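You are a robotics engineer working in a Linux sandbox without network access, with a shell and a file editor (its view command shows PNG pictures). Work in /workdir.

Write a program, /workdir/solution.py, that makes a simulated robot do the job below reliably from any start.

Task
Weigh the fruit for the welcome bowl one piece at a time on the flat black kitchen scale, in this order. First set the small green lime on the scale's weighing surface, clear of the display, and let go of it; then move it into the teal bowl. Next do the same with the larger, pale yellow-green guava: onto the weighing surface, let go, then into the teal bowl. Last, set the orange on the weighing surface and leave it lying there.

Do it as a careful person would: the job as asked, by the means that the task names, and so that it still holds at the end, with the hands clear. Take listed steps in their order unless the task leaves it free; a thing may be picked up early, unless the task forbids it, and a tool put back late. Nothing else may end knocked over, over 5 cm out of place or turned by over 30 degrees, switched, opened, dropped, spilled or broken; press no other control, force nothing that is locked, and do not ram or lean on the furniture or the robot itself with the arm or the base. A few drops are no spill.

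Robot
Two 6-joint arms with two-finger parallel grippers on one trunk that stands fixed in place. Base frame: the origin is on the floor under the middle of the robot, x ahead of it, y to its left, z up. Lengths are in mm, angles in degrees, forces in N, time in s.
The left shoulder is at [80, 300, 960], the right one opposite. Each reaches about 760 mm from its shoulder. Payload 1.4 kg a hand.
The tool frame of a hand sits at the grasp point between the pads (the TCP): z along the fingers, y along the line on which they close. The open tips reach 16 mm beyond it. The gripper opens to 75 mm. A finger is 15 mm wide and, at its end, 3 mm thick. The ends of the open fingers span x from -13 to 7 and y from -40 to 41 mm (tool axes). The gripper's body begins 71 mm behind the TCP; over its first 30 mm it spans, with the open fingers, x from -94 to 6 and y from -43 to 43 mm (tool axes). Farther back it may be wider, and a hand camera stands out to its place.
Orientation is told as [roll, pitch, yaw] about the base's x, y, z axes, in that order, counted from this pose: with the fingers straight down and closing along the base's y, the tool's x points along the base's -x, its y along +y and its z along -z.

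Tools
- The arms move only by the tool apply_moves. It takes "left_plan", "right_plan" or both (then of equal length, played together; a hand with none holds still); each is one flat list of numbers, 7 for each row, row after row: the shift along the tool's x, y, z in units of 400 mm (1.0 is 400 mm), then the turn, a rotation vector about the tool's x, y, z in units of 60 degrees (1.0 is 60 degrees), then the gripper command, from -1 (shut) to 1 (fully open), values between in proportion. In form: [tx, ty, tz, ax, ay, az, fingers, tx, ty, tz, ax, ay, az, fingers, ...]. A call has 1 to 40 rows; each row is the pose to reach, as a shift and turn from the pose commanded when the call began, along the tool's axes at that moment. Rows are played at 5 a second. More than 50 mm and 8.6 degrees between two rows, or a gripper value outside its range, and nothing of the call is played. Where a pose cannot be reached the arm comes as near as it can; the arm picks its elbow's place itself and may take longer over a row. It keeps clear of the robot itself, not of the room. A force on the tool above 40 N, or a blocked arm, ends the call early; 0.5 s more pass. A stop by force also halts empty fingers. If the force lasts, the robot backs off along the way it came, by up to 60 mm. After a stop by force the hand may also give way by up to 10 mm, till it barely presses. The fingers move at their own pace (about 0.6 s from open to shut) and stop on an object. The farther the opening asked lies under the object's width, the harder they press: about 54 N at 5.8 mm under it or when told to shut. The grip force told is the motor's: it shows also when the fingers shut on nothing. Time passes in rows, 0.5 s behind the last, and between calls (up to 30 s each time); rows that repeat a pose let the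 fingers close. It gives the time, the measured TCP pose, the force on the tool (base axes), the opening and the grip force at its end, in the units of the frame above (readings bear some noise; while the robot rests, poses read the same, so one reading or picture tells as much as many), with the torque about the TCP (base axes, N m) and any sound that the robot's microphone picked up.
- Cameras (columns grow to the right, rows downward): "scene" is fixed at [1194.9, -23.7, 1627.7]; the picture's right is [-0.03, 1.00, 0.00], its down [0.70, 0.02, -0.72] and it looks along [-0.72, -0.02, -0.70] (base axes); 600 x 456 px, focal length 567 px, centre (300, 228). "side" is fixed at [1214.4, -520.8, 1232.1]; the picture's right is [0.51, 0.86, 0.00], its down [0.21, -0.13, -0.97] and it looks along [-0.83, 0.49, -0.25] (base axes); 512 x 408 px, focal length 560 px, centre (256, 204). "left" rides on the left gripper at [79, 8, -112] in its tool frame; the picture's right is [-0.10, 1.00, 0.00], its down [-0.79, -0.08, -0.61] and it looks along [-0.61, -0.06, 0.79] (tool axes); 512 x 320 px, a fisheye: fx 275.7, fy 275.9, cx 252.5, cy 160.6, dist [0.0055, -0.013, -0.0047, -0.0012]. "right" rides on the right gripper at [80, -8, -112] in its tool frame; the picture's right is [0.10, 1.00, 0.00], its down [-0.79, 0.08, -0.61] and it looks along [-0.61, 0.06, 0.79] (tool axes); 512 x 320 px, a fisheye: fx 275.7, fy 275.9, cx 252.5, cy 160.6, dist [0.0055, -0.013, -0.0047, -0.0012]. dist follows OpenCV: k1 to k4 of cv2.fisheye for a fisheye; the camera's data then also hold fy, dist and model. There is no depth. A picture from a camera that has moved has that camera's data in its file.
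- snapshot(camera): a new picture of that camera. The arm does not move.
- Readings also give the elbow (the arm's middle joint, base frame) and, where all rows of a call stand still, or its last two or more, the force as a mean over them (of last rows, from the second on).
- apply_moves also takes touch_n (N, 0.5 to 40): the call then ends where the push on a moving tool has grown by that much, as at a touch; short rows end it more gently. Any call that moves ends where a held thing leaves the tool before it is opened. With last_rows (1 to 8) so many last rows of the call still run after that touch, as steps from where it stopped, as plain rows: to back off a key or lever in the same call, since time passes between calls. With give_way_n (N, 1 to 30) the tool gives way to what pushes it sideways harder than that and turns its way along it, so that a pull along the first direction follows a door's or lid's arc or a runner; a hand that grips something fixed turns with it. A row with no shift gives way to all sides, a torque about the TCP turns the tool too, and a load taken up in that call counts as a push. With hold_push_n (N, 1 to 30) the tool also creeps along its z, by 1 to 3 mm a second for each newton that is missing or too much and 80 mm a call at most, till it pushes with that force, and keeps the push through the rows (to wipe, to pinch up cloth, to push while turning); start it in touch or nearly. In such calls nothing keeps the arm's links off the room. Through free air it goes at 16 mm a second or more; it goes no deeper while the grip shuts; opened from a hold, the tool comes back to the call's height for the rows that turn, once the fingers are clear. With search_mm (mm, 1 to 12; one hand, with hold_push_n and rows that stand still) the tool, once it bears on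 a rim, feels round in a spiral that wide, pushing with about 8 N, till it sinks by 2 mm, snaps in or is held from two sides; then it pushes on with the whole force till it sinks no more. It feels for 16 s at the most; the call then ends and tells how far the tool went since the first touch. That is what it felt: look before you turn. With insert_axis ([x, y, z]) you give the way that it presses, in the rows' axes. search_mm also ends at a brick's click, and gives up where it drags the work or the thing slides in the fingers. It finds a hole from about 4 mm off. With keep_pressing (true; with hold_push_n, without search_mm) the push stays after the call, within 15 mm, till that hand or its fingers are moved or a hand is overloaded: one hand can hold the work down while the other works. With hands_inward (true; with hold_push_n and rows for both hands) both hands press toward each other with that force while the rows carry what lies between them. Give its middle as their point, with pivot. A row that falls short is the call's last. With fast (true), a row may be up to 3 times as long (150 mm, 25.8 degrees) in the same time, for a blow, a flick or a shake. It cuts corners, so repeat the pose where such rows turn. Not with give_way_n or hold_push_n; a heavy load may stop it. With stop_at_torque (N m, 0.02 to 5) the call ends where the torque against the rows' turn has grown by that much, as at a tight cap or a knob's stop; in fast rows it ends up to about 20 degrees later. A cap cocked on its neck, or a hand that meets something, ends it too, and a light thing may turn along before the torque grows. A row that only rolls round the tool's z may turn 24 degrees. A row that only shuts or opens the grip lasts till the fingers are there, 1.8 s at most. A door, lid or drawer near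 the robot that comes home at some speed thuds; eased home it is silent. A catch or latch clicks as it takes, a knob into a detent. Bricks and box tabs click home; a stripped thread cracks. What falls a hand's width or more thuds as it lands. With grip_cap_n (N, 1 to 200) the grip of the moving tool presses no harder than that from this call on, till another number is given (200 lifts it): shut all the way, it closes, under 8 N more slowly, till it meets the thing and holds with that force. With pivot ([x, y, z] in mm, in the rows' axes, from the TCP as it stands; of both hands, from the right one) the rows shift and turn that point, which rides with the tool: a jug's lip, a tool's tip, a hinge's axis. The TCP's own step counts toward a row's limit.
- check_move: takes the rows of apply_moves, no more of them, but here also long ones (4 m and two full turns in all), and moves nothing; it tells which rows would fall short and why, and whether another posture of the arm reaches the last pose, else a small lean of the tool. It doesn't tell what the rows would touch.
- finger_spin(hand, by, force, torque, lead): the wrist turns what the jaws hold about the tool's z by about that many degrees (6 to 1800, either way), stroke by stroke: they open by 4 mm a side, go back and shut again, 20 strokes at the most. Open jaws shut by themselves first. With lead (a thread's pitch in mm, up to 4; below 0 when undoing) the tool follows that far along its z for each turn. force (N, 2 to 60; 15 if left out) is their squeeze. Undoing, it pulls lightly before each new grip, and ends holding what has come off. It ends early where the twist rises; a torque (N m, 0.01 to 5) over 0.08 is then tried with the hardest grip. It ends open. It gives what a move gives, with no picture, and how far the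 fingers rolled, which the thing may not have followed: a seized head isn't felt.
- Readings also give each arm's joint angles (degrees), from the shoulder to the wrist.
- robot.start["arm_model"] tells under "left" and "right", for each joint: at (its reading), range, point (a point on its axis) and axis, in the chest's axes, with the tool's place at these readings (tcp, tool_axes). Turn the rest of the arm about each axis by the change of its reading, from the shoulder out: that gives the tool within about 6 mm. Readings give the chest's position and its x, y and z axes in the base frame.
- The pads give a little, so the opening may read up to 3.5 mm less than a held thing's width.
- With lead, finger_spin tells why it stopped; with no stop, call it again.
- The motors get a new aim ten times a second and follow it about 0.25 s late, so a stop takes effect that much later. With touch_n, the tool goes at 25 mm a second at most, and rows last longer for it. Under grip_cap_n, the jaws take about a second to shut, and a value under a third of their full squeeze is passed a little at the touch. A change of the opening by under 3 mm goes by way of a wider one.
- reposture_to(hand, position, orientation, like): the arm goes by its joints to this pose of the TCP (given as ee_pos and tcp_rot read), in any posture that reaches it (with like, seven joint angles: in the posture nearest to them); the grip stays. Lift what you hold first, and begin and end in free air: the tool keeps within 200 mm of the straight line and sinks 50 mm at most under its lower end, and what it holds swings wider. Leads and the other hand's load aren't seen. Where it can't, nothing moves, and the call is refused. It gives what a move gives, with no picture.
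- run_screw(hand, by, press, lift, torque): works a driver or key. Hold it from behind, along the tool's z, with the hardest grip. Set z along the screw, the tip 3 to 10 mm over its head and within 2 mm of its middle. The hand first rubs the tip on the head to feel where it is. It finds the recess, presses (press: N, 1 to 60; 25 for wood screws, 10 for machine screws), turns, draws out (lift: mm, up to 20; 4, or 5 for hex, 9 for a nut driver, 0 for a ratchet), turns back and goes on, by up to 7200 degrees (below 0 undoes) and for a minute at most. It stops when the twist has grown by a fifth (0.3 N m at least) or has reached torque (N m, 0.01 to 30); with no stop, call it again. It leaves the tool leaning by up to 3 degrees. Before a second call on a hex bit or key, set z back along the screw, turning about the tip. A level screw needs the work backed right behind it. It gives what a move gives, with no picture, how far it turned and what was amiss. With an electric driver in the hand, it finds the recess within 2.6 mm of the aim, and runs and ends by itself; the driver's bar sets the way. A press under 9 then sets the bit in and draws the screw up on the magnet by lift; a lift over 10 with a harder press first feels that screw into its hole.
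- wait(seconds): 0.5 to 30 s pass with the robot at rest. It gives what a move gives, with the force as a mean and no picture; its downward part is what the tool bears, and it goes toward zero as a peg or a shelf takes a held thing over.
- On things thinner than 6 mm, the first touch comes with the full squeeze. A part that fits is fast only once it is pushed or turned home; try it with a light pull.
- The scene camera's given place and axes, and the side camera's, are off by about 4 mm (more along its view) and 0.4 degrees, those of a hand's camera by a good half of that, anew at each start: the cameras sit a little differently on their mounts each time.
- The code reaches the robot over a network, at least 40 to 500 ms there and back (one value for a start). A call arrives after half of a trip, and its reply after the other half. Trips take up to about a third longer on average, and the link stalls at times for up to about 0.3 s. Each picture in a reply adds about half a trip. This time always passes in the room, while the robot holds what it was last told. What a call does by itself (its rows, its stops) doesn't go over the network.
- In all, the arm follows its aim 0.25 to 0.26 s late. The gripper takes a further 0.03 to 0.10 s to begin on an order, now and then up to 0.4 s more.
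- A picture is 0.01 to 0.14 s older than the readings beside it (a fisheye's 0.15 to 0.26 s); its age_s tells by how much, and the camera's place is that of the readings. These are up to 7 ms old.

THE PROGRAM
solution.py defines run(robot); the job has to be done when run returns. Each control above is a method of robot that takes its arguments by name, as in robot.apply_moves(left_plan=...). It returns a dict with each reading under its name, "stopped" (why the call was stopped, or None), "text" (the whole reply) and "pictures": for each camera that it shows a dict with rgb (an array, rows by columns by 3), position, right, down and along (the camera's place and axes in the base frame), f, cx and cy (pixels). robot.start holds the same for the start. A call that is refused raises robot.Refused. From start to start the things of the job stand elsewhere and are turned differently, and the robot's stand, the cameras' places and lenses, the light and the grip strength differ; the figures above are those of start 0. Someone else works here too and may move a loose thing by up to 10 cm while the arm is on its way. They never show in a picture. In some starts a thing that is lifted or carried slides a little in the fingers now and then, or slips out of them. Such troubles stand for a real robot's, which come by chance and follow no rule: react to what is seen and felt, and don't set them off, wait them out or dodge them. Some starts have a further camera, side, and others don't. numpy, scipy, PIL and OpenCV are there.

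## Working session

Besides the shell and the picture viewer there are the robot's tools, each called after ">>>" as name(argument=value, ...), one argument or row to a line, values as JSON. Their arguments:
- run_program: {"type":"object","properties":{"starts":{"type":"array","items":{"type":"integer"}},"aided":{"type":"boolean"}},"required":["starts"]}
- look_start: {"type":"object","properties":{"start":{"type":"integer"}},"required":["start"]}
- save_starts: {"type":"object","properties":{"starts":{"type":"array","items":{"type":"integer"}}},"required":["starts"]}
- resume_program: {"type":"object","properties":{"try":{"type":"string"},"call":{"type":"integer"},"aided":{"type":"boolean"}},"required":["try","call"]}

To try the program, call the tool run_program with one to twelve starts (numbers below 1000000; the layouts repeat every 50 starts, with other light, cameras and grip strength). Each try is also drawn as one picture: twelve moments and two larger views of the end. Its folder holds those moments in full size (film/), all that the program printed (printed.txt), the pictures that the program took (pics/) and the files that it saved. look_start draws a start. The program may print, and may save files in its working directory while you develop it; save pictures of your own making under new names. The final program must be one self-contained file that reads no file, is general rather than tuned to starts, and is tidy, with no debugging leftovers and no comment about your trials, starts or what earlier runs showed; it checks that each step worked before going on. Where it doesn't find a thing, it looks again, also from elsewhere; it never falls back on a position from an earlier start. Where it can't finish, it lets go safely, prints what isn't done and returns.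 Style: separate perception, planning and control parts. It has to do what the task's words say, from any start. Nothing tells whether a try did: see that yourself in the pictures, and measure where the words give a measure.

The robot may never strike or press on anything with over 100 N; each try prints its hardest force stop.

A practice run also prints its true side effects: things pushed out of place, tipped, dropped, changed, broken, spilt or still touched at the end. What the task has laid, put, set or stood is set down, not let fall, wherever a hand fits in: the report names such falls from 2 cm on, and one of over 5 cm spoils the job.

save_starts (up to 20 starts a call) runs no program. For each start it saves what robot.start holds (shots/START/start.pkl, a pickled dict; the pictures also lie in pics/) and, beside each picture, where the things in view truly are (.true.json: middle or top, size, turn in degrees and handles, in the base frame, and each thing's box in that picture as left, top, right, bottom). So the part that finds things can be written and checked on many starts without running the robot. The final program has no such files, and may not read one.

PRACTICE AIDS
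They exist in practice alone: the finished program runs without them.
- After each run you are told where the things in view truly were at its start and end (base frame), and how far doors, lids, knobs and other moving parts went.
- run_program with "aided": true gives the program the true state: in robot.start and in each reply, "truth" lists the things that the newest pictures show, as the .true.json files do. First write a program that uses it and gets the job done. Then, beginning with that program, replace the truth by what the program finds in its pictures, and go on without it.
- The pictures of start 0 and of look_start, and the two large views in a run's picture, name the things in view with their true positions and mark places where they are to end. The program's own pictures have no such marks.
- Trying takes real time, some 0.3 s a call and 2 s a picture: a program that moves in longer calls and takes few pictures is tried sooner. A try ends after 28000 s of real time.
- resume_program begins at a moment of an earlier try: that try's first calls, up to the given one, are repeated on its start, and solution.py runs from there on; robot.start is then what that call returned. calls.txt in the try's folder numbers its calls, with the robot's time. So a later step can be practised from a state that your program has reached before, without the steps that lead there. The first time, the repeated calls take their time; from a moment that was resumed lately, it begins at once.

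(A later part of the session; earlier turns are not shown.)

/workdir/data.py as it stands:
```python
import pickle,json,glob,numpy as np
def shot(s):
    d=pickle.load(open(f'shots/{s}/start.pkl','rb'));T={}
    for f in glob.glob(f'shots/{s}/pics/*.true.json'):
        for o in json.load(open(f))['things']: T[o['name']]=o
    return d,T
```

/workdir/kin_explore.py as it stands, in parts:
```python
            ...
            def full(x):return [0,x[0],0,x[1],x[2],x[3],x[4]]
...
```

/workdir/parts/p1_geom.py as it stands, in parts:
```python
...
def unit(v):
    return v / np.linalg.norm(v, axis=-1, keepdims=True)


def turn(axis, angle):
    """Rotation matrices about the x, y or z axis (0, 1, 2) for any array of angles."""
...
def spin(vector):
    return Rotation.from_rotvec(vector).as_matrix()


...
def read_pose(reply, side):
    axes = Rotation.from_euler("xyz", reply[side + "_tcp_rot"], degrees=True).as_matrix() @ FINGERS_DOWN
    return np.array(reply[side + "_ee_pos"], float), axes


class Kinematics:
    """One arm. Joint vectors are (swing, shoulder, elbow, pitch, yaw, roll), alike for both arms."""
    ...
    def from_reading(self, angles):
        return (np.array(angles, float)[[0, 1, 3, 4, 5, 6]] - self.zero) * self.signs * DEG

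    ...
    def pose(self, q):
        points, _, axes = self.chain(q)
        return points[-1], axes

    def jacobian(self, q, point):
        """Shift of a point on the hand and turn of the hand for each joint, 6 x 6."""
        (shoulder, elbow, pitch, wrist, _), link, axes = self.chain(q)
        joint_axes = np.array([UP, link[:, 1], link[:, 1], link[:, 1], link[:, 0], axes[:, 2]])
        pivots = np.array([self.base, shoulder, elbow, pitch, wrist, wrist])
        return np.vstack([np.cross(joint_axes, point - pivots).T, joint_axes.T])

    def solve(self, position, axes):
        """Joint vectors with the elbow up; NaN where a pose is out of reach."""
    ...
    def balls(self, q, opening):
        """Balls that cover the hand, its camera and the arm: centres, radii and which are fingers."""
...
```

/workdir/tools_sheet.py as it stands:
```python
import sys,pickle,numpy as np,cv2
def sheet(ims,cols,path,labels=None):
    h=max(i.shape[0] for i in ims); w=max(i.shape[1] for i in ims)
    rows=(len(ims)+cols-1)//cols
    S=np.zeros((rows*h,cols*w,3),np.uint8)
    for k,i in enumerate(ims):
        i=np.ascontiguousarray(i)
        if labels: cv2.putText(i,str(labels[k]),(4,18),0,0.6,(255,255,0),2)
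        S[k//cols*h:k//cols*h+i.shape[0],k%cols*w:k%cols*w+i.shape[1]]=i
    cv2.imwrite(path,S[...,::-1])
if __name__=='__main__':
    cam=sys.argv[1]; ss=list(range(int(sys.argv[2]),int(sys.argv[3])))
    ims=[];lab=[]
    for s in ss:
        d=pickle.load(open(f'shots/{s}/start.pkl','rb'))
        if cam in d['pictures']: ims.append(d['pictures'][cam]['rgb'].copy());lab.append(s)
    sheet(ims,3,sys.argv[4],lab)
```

View /workdir/view/a.png

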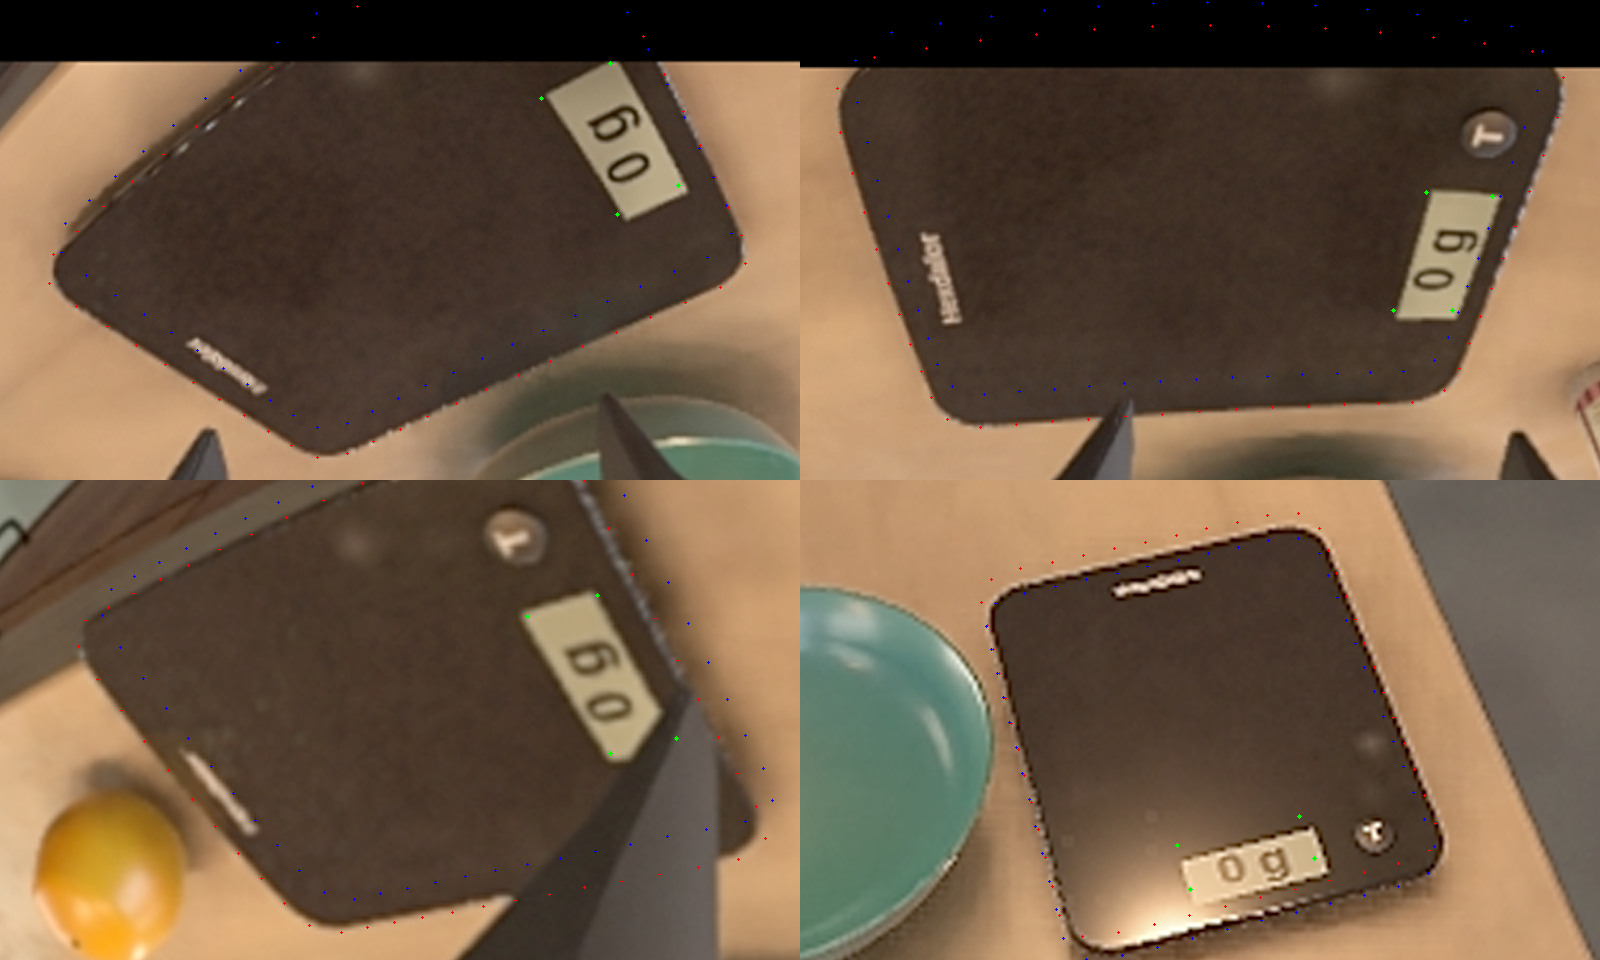

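```bash
cd /workdir/parts; cat > p2_view.py <<'E'
# ======================================================================================
# Perception: pictures and outlines
# ======================================================================================

def ramp(x, zero, one):
    return np.clip((x - zero) / (one - zero), 0, 1)


class View:
    """A picture with its lens, the camera's pose and how much each pixel is like each thing."""

    COUNTER_COLOUR = np.array([0.72, 0.536, 0.374])

    def __init__(self, name, picture):
        self.name = name
        self.raw = picture["rgb"].astype(np.float32) / 255
        self.size = np.array(self.raw.shape[1::-1])
        self.f = float(picture["f"])
        self.focal = np.array([self.f, picture.get("fy", self.f)])
        self.centre = np.array([picture["cx"], picture["cy"]]) - 0.5
        self.dist = picture["dist"] if picture.get("model") == "fisheye" else None
        self.position = np.array(picture["position"], float)
        self.axes = Rotation.from_matrix(np.array([picture[k] for k in ("right", "down", "along")]).T).as_matrix()
        self.given = self.position, self.axes
        self.hidden = np.zeros(self.raw.shape[:2], np.uint8)

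    def stretch(self, angle):
        return 1 + sum(k * angle ** (2 * i + 2) for i, k in enumerate(self.dist))

    def project(self, points):
        local = (points - self.position) @ self.axes
        if self.dist is None:
            flat = local[..., :2] / np.maximum(local[..., 2:], 1e-6)
        else:
            across = np.linalg.norm(local[..., :2], axis=-1, keepdims=True) + 1e-9
            angle = np.arctan2(across, local[..., 2:])
            flat = local[..., :2] / across * angle * self.stretch(np.minimum(angle, 1.3))
        return self.centre + self.focal * flat

    def rays(self, pixels):
        flat = (np.asarray(pixels, float) - self.centre) / self.focal
        bent = np.linalg.norm(flat, axis=-1, keepdims=True) + 1e-9
        angle = np.arctan(bent)
        for _ in range(0 if self.dist is None else 8):
            angle = bent / self.stretch(angle)
        return np.concatenate([flat / bent * np.sin(angle), np.cos(angle)], -1) @ self.axes.T

    def sample(self, image, pixels):
        return map_coordinates(image, np.moveaxis(pixels, -1, 0)[::-1], order=1, mode="nearest")

    def shows(self, pixels):
        inside = ((pixels > 2) & (pixels < self.size - 3)).all(-1)
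        return inside & (self.sample(self.hidden, pixels) == 0)

    def hide(self, centres, radii, slack):
        """Mark the pixels that these balls may cover."""
        for centre, radius in zip(centres, radii):
            if (centre - self.position) @ self.axes[:, 2] > 1.5 * radius:
                pixels = self.project(ball_outline(centre, self.position, radius + slack, 16))
                cv2.fillConvexPoly(self.hidden, np.clip(pixels, -2000, 2000).astype(np.int32), 1)

    def balance(self, gains):
        """Even out colour cast and exposure by the counter, and grade the pixels. Gives the gains."""
        grid = np.array([[x, y, COUNTER_Z] for x in range(420, 900, 12) for y in range(-450, 450, 12)])
        pixels = self.project(grid)
        pixels = pixels[self.shows(pixels) & (unit(grid - self.position)[:, 2] < -0.35)].astype(int)
        wood = self.raw[pixels[:, 1], pixels[:, 0]]
        red = wood[:, 0]
        wood = wood[(red > 1.15 * wood[:, 1]) & (red > 0.3) & (red < 0.98) & (wood[:, 2] > 0.35 * red)]
        if len(wood) > 60:
            gains = self.COUNTER_COLOUR / (np.median(wood / wood[:, :1], 0) * np.median(wood[:, 0]))
        self.rgb = cv2.GaussianBlur(self.raw * np.float32(gains), (0, 0), 0.7)
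        hue, sat, val = cv2.split(cv2.cvtColor(self.rgb, cv2.COLOR_RGB2HSV))
        hue = (hue + 60) % 360 - 60
        lit = ramp(val, 0.1, 0.18)
        dark = ramp(val, 0.48, 0.3) * ramp(sat, 0.75, 0.62)
        self.like = {
            "orange": ramp(sat, 0.56, 0.72) * ramp(hue, 18, 24) * ramp(hue, 48, 43) * ramp(val, 0.2, 0.35),
            "guava": ramp(sat, 0.3, 0.45) * ramp(hue, 33, 41) * ramp(hue, 70, 64) * ramp(val, 0.2, 0.3),
            "lime": ramp(sat, 0.35, 0.52) * ramp(hue, 42, 58) * ramp(hue, 105, 92) * lit,
            "bowl": ramp(sat, 0.06, 0.14) * ramp(sat, 0.62, 0.5) * ramp(hue, 45, 80) * ramp(hue, 200, 185) * lit,
            "scale": dark * ramp(hue, 75, 55),
            "display": ramp(val, 0.28, 0.48),
            "bottle": ramp(hue, 21, 13) * ramp(hue, -30, -20) * ramp(sat, 0.15, 0.28) * ramp(sat, 0.76, 0.66)
            * ramp(val, 0.35, 0.48),
            "fingers": np.maximum(ramp(val, 0.5, 0.3), ramp(sat, 0.4, 0.25) * ramp(val, 0.85, 0.7)),
        }
        self.hue, self.sat, self.val = hue, sat, val
        return gains


def ball_outline(centre, eye, radius, count):
    """Points where lines from the eye touch a ball, counter-clockwise as the eye sees them."""
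    distance = np.linalg.norm(eye - centre)
    to_eye = (eye - centre) / distance
    a = unit(np.cross([0.1, 0.2, 1.0], to_eye))
    angle = np.linspace(0, 2 * np.pi, count, endpoint=False)[:, None]
    lift = min(radius / distance, 0.95)
    circle = a * np.cos(angle) + np.cross(to_eye, a) * np.sin(angle)
    return centre + radius * (lift * to_eye + np.sqrt(1 - lift ** 2) * circle)


def along_polygon(corners, count):
    closed = np.vstack([corners, corners[:1]])
    run = np.r_[0, np.cumsum(np.linalg.norm(np.diff(closed, axis=0), axis=1))]
    steps = (np.arange(count) + 0.5) / count * run[-1]
    return np.stack([np.interp(steps, run, column) for column in closed.T], -1)


def rounded_box(half, corner, count):
    arcs = [(half - corner) * signs + corner * np.array([np.cos(a), np.sin(a)])
            for k, signs in enumerate([(1, 1), (-1, 1), (-1, -1), (1, -1)])
            for a in (k + np.linspace(0, 1, 6)) * np.pi / 2]
    return along_polygon(np.array(arcs), count)


@dataclass
class Outline:
    """Edge points of a thing in its own frame, with the thing on their left as the eye sees them."""
    like: str
    points: np.ndarray
    tangents: np.ndarray
    tolerance: np.ndarray    # how far each may be from the true edge


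def loop(like, points, tolerance):
    return Outline(like, points, np.roll(points, -1, 0) - np.roll(points, 1, 0), np.zeros(len(points)) + tolerance)


FINGER_EDGES = np.array([[[6.2, 40.6, 11], [7, 43.7, -11]], [[7.3, 45, -17], [9.8, 56.4, -50]],
                         [[-10, 37.5, 12], [-28, 37.5, -10]], [[-30, 37.5, -12], [-40, 37.5, -26]]], float)


def outlines(kind, eye):
    if kind in FRUITS:
        fruit = FRUITS[kind]
        squash = np.array([1, 1, fruit.height / fruit.radius])
        return [loop(kind, ball_outline(np.zeros(3), eye / squash, fruit.radius, 48) * squash, fruit.roundness)]
    if kind == "bottle":
        return [loop(kind, ball_outline(UP * (BOTTLE_HEIGHT - 9), eye, 12.0, 24), 2.0)]
    if kind == "bowl":
        angle = np.linspace(0, 2 * np.pi, 72, endpoint=False)
        rim = np.c_[BOWL_RIM.mean() * np.cos(angle), BOWL_RIM.mean() * np.sin(angle), np.full(72, BOWL_HEIGHT - 0.5)]
        far = ((rim - eye) * rim)[:, :2].sum(1) > 0
        return [loop(kind, rim, np.where(far, 1.8, 9.0))]
    if kind == "scale":
        top = loop(kind, np.c_[rounded_box(SCALE_HALF - 0.5, 16, 80), np.full(80, SCALE_HEIGHT)], 0.7)
        near = ((eye - top.points) * np.cross(top.tangents, UP)).sum(1) > 0
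        top.points[near, 2], top.tolerance[near] = SCALE_HEIGHT / 2, 5.0
        display = np.c_[rounded_box(DISPLAY_HALF, 0.5, 20) + DISPLAY_CENTRE, np.full(20, SCALE_HEIGHT)]
        return [top, loop("display", display, 1.0)]
    steps = np.linspace(0, 1, 8)[:, None, None]
    points = (FINGER_EDGES[:, 0] * (1 - steps) + FINGER_EDGES[:, 1] * steps).reshape(-1, 3)
    tangents = np.tile((FINGER_EDGES[:, 1] - FINGER_EDGES[:, 0]) * [[1], [1], [-1], [-1]], (8, 1)) * -1
    return [Outline(kind, np.vstack([points, points * [1, -1, 1]]), np.vstack([tangents, tangents * [-1, 1, -1]]),
                    np.full(2 * len(points), 0.3))]


@dataclass
class Sighting:
    """A thing as one picture shows it: planes through the camera that touch its outline."""
    kind: str
    origin: np.ndarray       # where the outline alone puts it
    axes: np.ndarray
    points: np.ndarray       # in the thing's frame
    normals: np.ndarray      # in the camera's frame
    sigma: np.ndarray
    support: float           # share of the whole outline that was found
    agreement: float         # share of its visible part that was found


def find_edges(view, outline, origin, axes, reach):
    """Search across an outline for where the thing's colour ends."""
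    to_points = origin + outline.points @ axes.T - view.position
    rays = unit(to_points)
    normals = unit(np.cross(rays, outline.tangents @ axes.T))
    steps = np.arange(-2 * reach - 6, 2 * reach + 7) / 2
    pixels = view.project(view.position + rays[:, None] + normals[:, None] * steps[:, None] / view.f)
    like = view.sample(view.like[outline.like], pixels)
    drop = (like[:, :-12] + like[:, 3:-9] - like[:, 9:-3] - like[:, 12:]) / 2
    colour = np.stack([view.sample(view.rgb[..., k], pixels) for k in range(3)], -1)
    contrast = np.linalg.norm(colour[:, 7:-5] - colour[:, 5:-7], axis=-1)
    score = np.maximum(drop, 0) * contrast / (1 + (steps[6:-6] / reach) ** 2)
    rows, best = np.arange(len(rays)), score[:, 1:-1].argmax(1) + 1
    before, peak, after = (contrast[rows, best + k] for k in (-1, 0, 1))
    fine = np.clip((after - before) / np.maximum(2 * (2 * peak - before - after), 1e-4), -1.5, 1.5)
    offset = (steps[6:-6][best] + fine / 2) / view.f
    visible = np.full(len(rays), True) if outline.like == "fingers" else view.shows(pixels[:, len(steps) // 2])
    found = visible & (drop[rows, best] > 0.3) & (peak > 0.012)
    if outline.like != "fingers":
        found &= view.shows(pixels[rows, best + 6])
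    sigma = np.hypot(0.5 / view.f, outline.tolerance / np.linalg.norm(to_points, axis=1))
    return outline.points, unit(normals - offset[:, None] * rays), sigma, visible, found


def fit_outline(view, kind, origin, axes, reach, height_slack):
    """Slide a thing's outline onto its edges in the picture, from a rough pose. None if they aren't there."""
    tilt = 0.04 if kind in ("scale", "bowl") else 1e-4
    stiffness = 1 / np.array([60, 60, height_slack, tilt, tilt, 0.2 if kind == "scale" else 1e-4]) ** 2
    moved = np.zeros(6)
    for span in (reach, reach, (reach + 3) // 2, 4, 3):
        parts = [find_edges(view, outline, origin, axes, span)
                 for outline in outlines(kind, (view.position - origin) @ axes)]
        points, normals, sigma, visible, found = (np.concatenate(column) for column in zip(*parts))
        if found.sum() < 8:
            return None
        arms = points @ axes.T
        distance = np.linalg.norm(origin + arms - view.position, axis=1)
        miss = (normals * (origin + arms - view.position)).sum(1) / distance
        slopes = np.c_[normals, np.cross(arms, normals)] / distance[:, None]
        step = np.zeros(6)
        for scale in np.geomspace(span, 1.5, 5):
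            left = (miss + slopes @ step) / sigma
            weights = found / sigma ** 2 / (1 + (left / scale) ** 2) ** 2
            step = -np.linalg.solve(slopes.T * weights @ slopes + np.diag(stiffness),
                                    slopes.T * weights @ miss + stiffness * moved)
        moved += step
        origin, axes = origin + step[:3], spin(step[3:]) @ axes
    good = found & (np.abs(miss + slopes @ step) < 2.2 * sigma)
    if good.sum() < 8:
        return None
    return Sighting(kind, origin, axes, points[good], normals[good] @ view.axes, sigma[good], good.mean(),
                    good.sum() / visible.sum())


def colour_blobs(view, kind):
    """Direction and angular radius of the largest patches of a thing's colour."""
    mask = ((view.like[kind] > 0.5) & (view.hidden == 0)).astype(np.uint8)
    mask = cv2.morphologyEx(mask, cv2.MORPH_OPEN, np.ones((3, 3), np.uint8))
    contours = cv2.findContours(mask, cv2.RETR_EXTERNAL, cv2.CHAIN_APPROX_NONE)[0]
    for contour in sorted(contours, key=cv2.contourArea, reverse=True)[:25]:
        if cv2.contourArea(contour) > 15:
            rays = view.rays(along_polygon(cv2.convexHull(contour)[:, 0].astype(float), 32))
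            middle = unit(rays.mean(0))
            yield middle, np.percentile(np.arccos(np.clip(rays @ middle, -1, 1)), 70) + 0.5 / view.f


def search_flat(view, kind):
    """Rough places and headings of the scale or the bowl, from a top view of the plane of its top."""
    cell = 5.0
    x, y = np.meshgrid(np.arange(WORK_X[0] - 20, WORK_X[1], cell), np.arange(*WORK_Y, cell), indexing="ij")
    height = COUNTER_Z + (SCALE_HEIGHT if kind == "scale" else BOWL_HEIGHT)
    if view.position[2] < height + 25:
        return []
    pixels = view.project(np.stack([x, y, np.full_like(x, height)], -1))
    top = np.float32((2 * view.sample(view.like[kind], pixels) - 1) * (view.shows(pixels) & (x > COUNTER_FRONT)))
    offsets = np.stack(np.meshgrid(*[np.arange(-32, 33) * cell] * 2, indexing="ij"), -1)
    found = []
    for heading in np.arange(0, 360, 10) * DEG if kind == "scale" else [0.0]:
        local = offsets @ turn(2, heading)[:2, :2]
        if kind == "scale":
            outside = (np.abs(local) - SCALE_HALF).max(-1)
            display = (np.abs(local - DISPLAY_CENTRE) <= DISPLAY_HALF).all(-1)
        else:
            outside, display = np.linalg.norm(local, axis=-1) - BOWL_RIM.mean(), False
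        kernel = np.float32(np.where(display, -3.0, (outside < 0) - 1.0 * ((outside > 0) & (outside < 25))))
        score = cv2.filter2D(top, -1, kernel / np.abs(kernel).sum(), borderType=cv2.BORDER_CONSTANT)
        at = np.unravel_index(score.argmax(), score.shape)
        found.append((score[at], np.array([x[at], y[at], COUNTER_Z]), heading))
    return [(place, heading) for score, place, heading in sorted(found, key=lambda c: -c[0])[:3] if score > 0.25]


E
cat > p3_belief.py <<'E'
# ======================================================================================
# Perception: what is known of the things, the cameras and the arms
# ======================================================================================

THINGS = ("scale", "bowl", "bottle", *FRUITS)


class Belief:
    """A Kalman filter over the places of the things and the errors of cameras and joints."""

    JOINT_ERROR = np.array([1.2, 3.0, 4.5, 4.0, 3.0, 3.0]) * DEG
    JOINT_FLEX = np.array([0.7, 0.7, 0.7]) * DEG
    JOINT_PLAY = np.array([0.15, 0.2, 0.25, 0.3, 0.3, 0.3]) * DEG

    def __init__(self, start):
        self.arms = {side: Kinematics(start, side) for side in SIDES}
        spreads = {name: [4.0] * 3 + [0.4 * DEG] * 3 for name in ("scene", "side")}
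        spreads.update({name: [300.0, 300.0, 0.3, 1.0] for name in THINGS})
        self.mounts, self.joints, self.openings = {}, {}, {}
        for side in SIDES:
            spreads[side] = np.r_[self.JOINT_ERROR, self.JOINT_FLEX, self.JOINT_PLAY]
            spreads[side + " mount"] = [2.5] * 3 + [0.25 * DEG] * 3
            tcp, axes = read_pose(start, side)
            view = View(side, start["pictures"][side])
            self.mounts[side] = (view.position - tcp) @ axes, axes.T @ view.axes
            self.joints[side] = self.arms[side].from_reading(start[side + "_joint angles"])
            self.openings[side] = start[side + "_grip_width"]
        ends = np.cumsum([len(s) for s in spreads.values()])
        self.slots = {name: np.arange(end - len(s), end) for (name, s), end in zip(spreads.items(), ends)}
        self.mean = np.zeros(ends[-1])
        self.cov = np.diag(np.concatenate(list(spreads.values())) ** 2)
        self.known = set()
        self.gains = {}
        for side in SIDES:
            self.expect_true_fingertips(side)

    # ---- the arms

    def expect_true_fingertips(self, side):
        """The joints' errors largely cancel at the fingertips in everyday postures."""
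        slots = self.slots[side][:6]
        for posture in ([0, 10, 110, 60, 0, 0], [0, 30, 75, 50, 0, 0]):
            q = np.array(posture) * DEG
            slopes = np.zeros((3, len(self.mean)))
            slopes[:, slots] = self.arms[side].jacobian(q, self.arms[side].pose(q)[0])[:3] / 9.0
            self.mean, self.cov, _ = self.condition(self.mean, self.cov, slopes, np.zeros(3))

    def joint_error(self, side, q, mean=None):
        """What the true joint angles have beyond the motors' readings q."""
        values = (self.mean if mean is None else mean)[self.slots[side]]
        slopes = np.sin(np.cumsum(q[..., 1:4], -1) - [0, self.arms[side].straight, 0])
        loads = slopes @ np.array([[0.55, 0, 0], [0.35, 0.75, 0], [0.1, 0.25, 1.0]])
        error = values[:6] + values[9:] + np.zeros_like(q)
        error[..., 1:4] += values[6:9] * (loads - 0.5)
        return error

    def true_joints(self, side, q=None):
        q = self.joints[side] if q is None else q
        return q + self.joint_error(side, q)

    def motor_joints(self, side, q):
        return q - self.joint_error(side, q - self.joint_error(side, q))

    def tool_pose(self, side):
        return self.arms[side].pose(self.true_joints(side))

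    def note_reading(self, reply):
        for side in SIDES:
            q = self.arms[side].from_reading(reply[side + "_joint angles"])
            kept = np.exp(-np.abs(q - self.joints[side]).max() / (10 * DEG))
            play = self.slots[side][9:]
            self.mean[play] *= kept
            self.cov[play, :] *= kept
            self.cov[:, play] *= kept
            self.cov[play, play] += (1 - kept ** 2) * self.JOINT_PLAY ** 2
            self.joints[side], self.openings[side] = q, reply[side + "_grip_width"]

    def seen_tool(self, view, mean):
        """The true pose of the hand that took a picture."""
        side, arm = view.name, self.arms[view.name]
        axes = view.given[1] @ self.mounts[side][1].T
        tcp = view.given[0] - axes @ self.mounts[side][0]
        q = self.joints[side]
        (read, true), (read_axes, true_axes) = arm.pose(np.stack([q, q + self.joint_error(side, q, mean)]))
        correction = true_axes @ read_axes.T
        return true + correction @ (tcp - read), correction @ axes

    def frames(self, view, mean):
        """Origin and axes of the camera and of everything that it may show."""
        frames = {name: (mean[self.slots[name][:3]], turn(2, mean[self.slots[name][3]])) for name in THINGS}
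        if view.name in SIDES:
            tcp, axes = frames["fingers"] = self.seen_tool(view, mean)
            error, (place, mount) = mean[self.slots[view.name + " mount"]], self.mounts[view.name]
            frames["camera"] = tcp + axes @ (place + error[:3]), axes @ spin(error[3:]) @ mount
        else:
            error = mean[self.slots[view.name]]
            frames["camera"] = view.given[0] + error[:3], spin(error[3:]) @ view.given[1]
        return frames

    # ---- the things

    def place(self, name):
        return self.mean[self.slots[name][:3]].copy()

    def heading(self, name):
        return self.mean[self.slots[name][3]]

    def on_scale(self, point):
        """A point's x and y in the scale's frame."""
        return ((point - self.place("scale")) @ turn(2, self.heading("scale")))[..., :2]

    def carrier(self, point):
        """What a fruit at this point lies on."""
        if "bowl" in self.known and np.linalg.norm((point - self.place("bowl"))[:2]) < BOWL_RIM.min() - 18:
            return "bowl"
        if "scale" in self.known and (np.abs(self.on_scale(point)) < SCALE_HALF).all():
            return "scale"
        return "counter"

    def rest_height(self, name, point):
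        """Height of a thing's origin when it rests at this point, and how well that is known."""
        if name not in FRUITS:
            return COUNTER_Z, 0.3
        fruit, carrier = FRUITS[name], self.carrier(point)
        if carrier == "bowl":
            gaps = np.linspace(-0.95, 0.95, 39) * fruit.radius
            spans = np.abs(np.linalg.norm((point - self.place("bowl"))[:2]) + gaps)
            over = np.sqrt(fruit.radius ** 2 - gaps ** 2) * fruit.height / fruit.radius
            return COUNTER_Z + (np.interp(spans, *BOWL_PROFILE.T) + over).max(), 4.0
        return COUNTER_Z + fruit.height + (SCALE_HEIGHT if carrier == "scale" else 0), fruit.roundness + 0.2

    def reset(self, mean, cov, name, origin, heading, spread):
        """Begin anew with a thing, at rest near this place."""
        slots = self.slots[name]
        height, height_spread = self.rest_height(name, origin)
        mean[slots] = [origin[0], origin[1], height, heading]
        cov[slots, :] = cov[:, slots] = 0
        cov[slots, slots] = np.array([spread, spread, height_spread, 0.3]) ** 2

    def expect(self, name, origin, spread):
        self.reset(self.mean, self.cov, name, origin, self.heading(name), spread)
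        self.known.add(name)

    def loosen(self, name, spread):
        slots = self.slots[name][:2]
        self.cov[slots, slots] += spread ** 2

    # ---- learning from a picture

    @staticmethod
    def condition(mean, cov, slopes, misses):
        """The Kalman update for misses of unit noise, and how surprising they were."""
        spread = slopes @ cov @ slopes.T + np.eye(len(misses))
        gain = np.linalg.solve(spread, slopes @ cov).T
        cov = cov - gain @ slopes @ cov
        return mean - gain @ misses, (cov + cov.T) / 2, misses @ np.linalg.solve(spread, misses)

    def misses(self, view, sightings, mean):
        frames = self.frames(view, mean)
        position, camera = frames["camera"]
        out = []
        for s in sightings:
            origin, axes = frames[s.kind]
            rays = unit(origin + s.points @ axes.T - position) @ camera
            independent = min(1.0, (20 if s.kind == "scale" else 10) * np.sqrt(s.support) / len(rays))
            out.append((rays * s.normals).sum(1) / s.sigma * np.sqrt(independent))
        return np.concatenate(out)

    def trial(self, view, sightings, shifted):
        """The filter after these sightings if the shifted things have moved, and its surprise."""
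        prior, cov = self.mean.copy(), self.cov.copy()
        for s in sightings:
            if s.kind in shifted:
                self.reset(prior, cov, s.kind, s.origin, np.arctan2(s.axes[1, 0], s.axes[0, 0]), 150.0)
        blocks = [view.name, view.name + " mount"] + [s.kind for s in sightings]
        slots = np.concatenate([self.slots[name] for name in blocks if name in self.slots])
        mean = prior
        for _ in range(2):
            misses = self.misses(view, sightings, mean)
            slopes = np.zeros((len(misses), len(mean)))
            for k in slots:
                nudged = mean.copy()
                nudged[k] += 1e-5
                slopes[:, k] = (self.misses(view, sightings, nudged) - misses) / 1e-5
            mean, new_cov, surprise = self.condition(prior, cov, slopes, misses + slopes @ (prior - mean))
        return mean, new_cov, surprise

    def open_view(self, name, picture):
        view = View(name, picture)
        view.position, view.axes = self.frames(view, self.mean)["camera"]
        for side in SIDES:
            if side == name:
                tcp, axes = self.seen_tool(view, self.mean)
                for shape in hand_silhouettes(self.openings[side]):
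                    pixels = view.project(tcp + along_polygon(shape, 200) @ axes.T)
                    cv2.fillPoly(view.hidden, [pixels.round().astype(np.int32)], 1)
                view.hidden = cv2.dilate(view.hidden, np.ones((7, 7), np.uint8))
        for side in SIDES:
            if side != name:
                view.hide(*self.arms[side].balls(self.true_joints(side), self.openings[side])[:2], slack=8)
        self.gains[name] = view.balance(self.gains.get(name, np.ones(3)))
        return view

    def guesses(self, view, name):
        """Rough poses at which a picture may show a thing, with how far to search in pixels."""
        if name in ("scale", "bowl"):
            return [(place, turn(2, heading), 10) for place, heading in search_flat(view, name)]
        radius, lift = (FRUITS[name].radius, 0) if name in FRUITS else (12.0, BOTTLE_HEIGHT - 9)
        guesses = []
        for ray, size in colour_blobs(view, name):
            by_size = radius / np.sin(size)
            height = COUNTER_Z + (radius + 8 if name in FRUITS else lift)
            by_height = (height - view.position[2]) / ray[2] if ray[2] < -0.2 else np.inf
            distances = [by_height] if 0.8 < by_size / by_height < 2.0 else []
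            if abs(view.position[2] + by_size * ray[2] - height) < 25 and view.name in SIDES:
                distances.append(by_size)
            for distance in distances:
                centre = view.position + distance * ray
                if WORK_X[0] < centre[0] < WORK_X[1] and WORK_Y[0] < centre[1] < WORK_Y[1]:
                    reach = int(np.clip(0.5 * radius / distance * view.f, 4, 16))
                    guesses.append((centre - lift * UP, np.eye(3), reach))
        return guesses[:8]

    def convincing(self, view, s):
        """How sure a sighting is, from its outline and from the colour inside it."""
        if s.kind not in FRUITS:
            return s.support * s.agreement
        middle = s.origin + UP * FRUITS[s.kind].radius * 0.2
        pixels = view.project(np.vstack([ball_outline(middle, view.position, FRUITS[s.kind].radius * k, 16)
                                         for k in (0.2, 0.4, 0.6)]))
        pixels = pixels[view.shows(pixels)]
        if len(pixels) < 10:
            return 0.0
        hue, sat = (np.median(view.sample(channel, pixels)) for channel in (view.hue, view.sat))
        low, high, least = {"lime": (61, 92, 0.5), "guava": (39, 63, 0.46), "orange": (24, 43, 0.7)}[s.kind]
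        return s.support * s.agreement * (low < hue < high and sat > least)

    def sight(self, view, name):
        """The best sighting of a thing in a picture, or None."""
        slack = 8.0 if view.name in SIDES else 3.0
        found = []
        if name in self.known:
            s = fit_outline(view, name, self.place(name), turn(2, self.heading(name)), 8, slack)
            if s is not None and self.convincing(view, s) > 0.16:
                found.append((self.convincing(view, s) + 0.25, s))
                if s.agreement > 0.75:
                    return s
        for origin, axes, reach in self.guesses(view, name):
            s = fit_outline(view, name, origin, axes, reach, slack)
            if s is not None and self.convincing(view, s) > (0.3 if name in FRUITS else 0.25):
                found.append((self.convincing(view, s), s))
        for _, s in sorted(found, key=lambda pair: -pair[0]):
            if self.trial(view, [s], {name})[2] < 30:
                return s
        return None

    def learn(self, view, names):
        """Take in a picture. Gives the sightings by name."""
        sightings = [s for s in (self.sight(view, name) for name in names) if s is not None]
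        if view.name in SIDES and self.openings[view.name] > 74:
            s = fit_outline(view, "fingers", *self.seen_tool(view, self.mean), 8, 60.0)
            if s is not None and s.support > 0.5:
                sightings.append(s)
        if not sightings:
            return {}
        shifted = {s.kind for s in sightings if s.kind in THINGS} - self.known
        best = self.trial(view, sightings, shifted)
        while best[2] > 12 + 5 * len(sightings):
            others = [s.kind for s in sightings if s.kind in THINGS and s.kind not in shifted]
            trials = [(self.trial(view, sightings, shifted | {name}), name) for name in others]
            trials = [pair for pair in trials if pair[0][2] < best[2] - 14]
            if not trials:
                break
            best, name = min(trials, key=lambda pair: pair[0][2])
            shifted.add(name)
        self.mean, self.cov = best[:2]
        self.last = best[2], shifted
        self.known |= shifted
        view.position, view.axes = self.frames(view, self.mean)["camera"]
        return {s.kind: s for s in sightings}


def hand_silhouettes(opening):
    """Polygons in the tool frame that cover the hand in its own camera's picture."""
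    finger = np.array([[7, 0, 16], [7, 3, 16], [7, 6.5, -13], [10, 20, -53], [13, 21, -68], [-80, 21, -68],
                       [-80, 0, -68], [-44, 0, -31], [-29, 0, -9], [-7, 0, 17]], float) + [0, opening / 2, 0]
    body = np.array([[14, 62, -68], [14, -62, -68], [-10, -62, -125], [-10, 62, -125]], float)
    inner = finger[[0, 9, 8, 7, 6, 4]]
    face = np.vstack([finger[:5], [[14, opening / 2, -68]]])
    return [part * [1, sign, 1] for part in (inner, face) for sign in (1, -1)] + [body]


E
cd ..; cat > load.py <<'E'
import glob,warnings
for f in sorted(glob.glob('/workdir/parts/p[0-3]*.py')): exec(compile(open(f).read(),f,'exec'),globals())
TN={'lime':'lime','guava':'guava','orange':'orange','bowl':'welcome fruit bowl','scale':'kitchen scale','bottle':'body lotion bottle'}
def draw(view,b,S):
    im=np.clip(view.rgb*255,0,255).astype(np.uint8).copy()
    im[view.hidden>0]=im[view.hidden>0]//2+np.array([0,0,60],np.uint8)
    for s in S.values():
        fr=b.frames(view,b.mean)[s.kind];r=unit(fr[0]+s.points@fr[1].T-view.position);n=s.normals@view.axes.T
        for u in view.project(view.position+r-n*(r*n).sum(1)[:,None]): cv2.circle(im,tuple(int(round(x)) for x in u),1,(255,0,255),-1)
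    return im
E
cat > t_fixed.py <<'E'
from load import *
from data import shot
import sys,time
from tools_sheet import sheet
E_=[];ims=[]
for s in range(35):
    d,T=shot(s)
    for cam in sys.argv[1:]:
        b=Belief(d);t=time.time()
        v=b.open_view(cam,d['pictures'][cam]);S=b.learn(v,THINGS)
        line=''
        for n in THINGS:
            if n not in S: line+=f' {n}:MISS';continue
            e=np.linalg.norm((b.place(n)-T[TN[n]]['centre'])[:2]);E_.append((n,e,b.convincing(v,S[n])))
            if e>22 or E_[-1][2]<.4: line+=f' {n}:{e:.0f}mm/{E_[-1][2]:.2f}'
        if 'scale' in S and abs((b.heading('scale')/DEG+180)%360-180)>3: line+=' yaw %.0f'%(b.heading('scale')/DEG)
        if line: print(s,cam,line,'%.1fs'%(time.time()-t));ims.append(draw(v,b,S));cv2.putText(ims[-1],f'{s} {cam}',(4,18),0,.6,(255,255,0),2)
for n in THINGS: print(n,np.percentile([e[1] for e in E_ if e[0]==n],[50,90,100]).round(1),np.percentile([e[2] for e in E_ if e[0]==n],[0,10,50]).round(2))
if ims: sheet(ims[:6],3,'view/a.png')
E
OMP_NUM_THREADS=1 python3 t_fixed.py scene
```

```text
0 scene  bottle:MISS orange:MISS 0.4s
1 scene  scale:22mm/0.94 bottle:MISS 0.5s
2 scene  bottle:578mm/0.84 0.4s
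3 scene  bottle:MISS 0.6s
4 scene  bottle:MISS 0.5s
5 scene  bottle:551mm/0.92 0.5s
6 scene  bottle:MISS 0.6s
7 scene  bottle:MISS orange:MISS 0.6s
9 scene  bottle:562mm/0.92 0.6s
10 scene  bottle:MISS 0.5s
11 scene  bottle:MISS 0.7s
12 scene  bottle:584mm/0.58 0.7s
13 scene  bottle:MISS lime:28mm/0.88 0.6s
14 scene  scale:28mm/0.59 bowl:23mm/1.00 bottle:MISS lime:29mm/0.00 orange:22mm/0.63 0.7s
15 scene  bottle:MISS orange:MISS 0.6s
16 scene  bottle:81mm/0.34 0.7s
17 scene  bottle:MISS 0.7s
18 scene  bottle:695mm/0.77 orange:MISS 0.7s
19 scene  scale:12mm/0.37 bottle:616mm/0.44 0.7s
20 scene  bottle:MISS orange:MISS 0.7s
21 scene  bottle:667mm/0.42 0.6s
22 scene  bottle:649mm/0.29 0.4s
23 scene  bottle:MISS 0.4s
24 scene  bottle:MISS 0.4s
25 scene  scale:22mm/0.64 bottle:719mm/0.69 0.4s
26 scene  bottle:MISS 0.4s
27 scene  bottle:MISS 0.5s
28 scene  bottle:MISS orange:MISS 0.6s
29 scene  bottle:MISS 0.6s
30 scene  bottle:MISS 0.6s
31 scene  bottle:MISS orange:MISS 0.5s
32 scene  bottle:MISS 0.5s
33 scene  bottle:575mm/1.00 0.5s
34 scene  scale:25mm/0.81 bowl:23mm/0.92 bottle:MISS lime:28mm/0.96 0.6s
scale [ 9.2 21.6 28.4] [0.37 0.44 0.68]
bowl [ 7.8 16.8 23.2] [0.84 0.92 1.  ]
bottle [580.7 692.4 719. ] [0.29 0.35 0.73]
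lime [10.  21.1 29.1] [0.   0.72 0.96]
guava [ 6.8 14.7 18.8] [0.8  0.86 0.96]
orange [ 8.5 17.3 22.5] [0.42 0.72 0.92]
```

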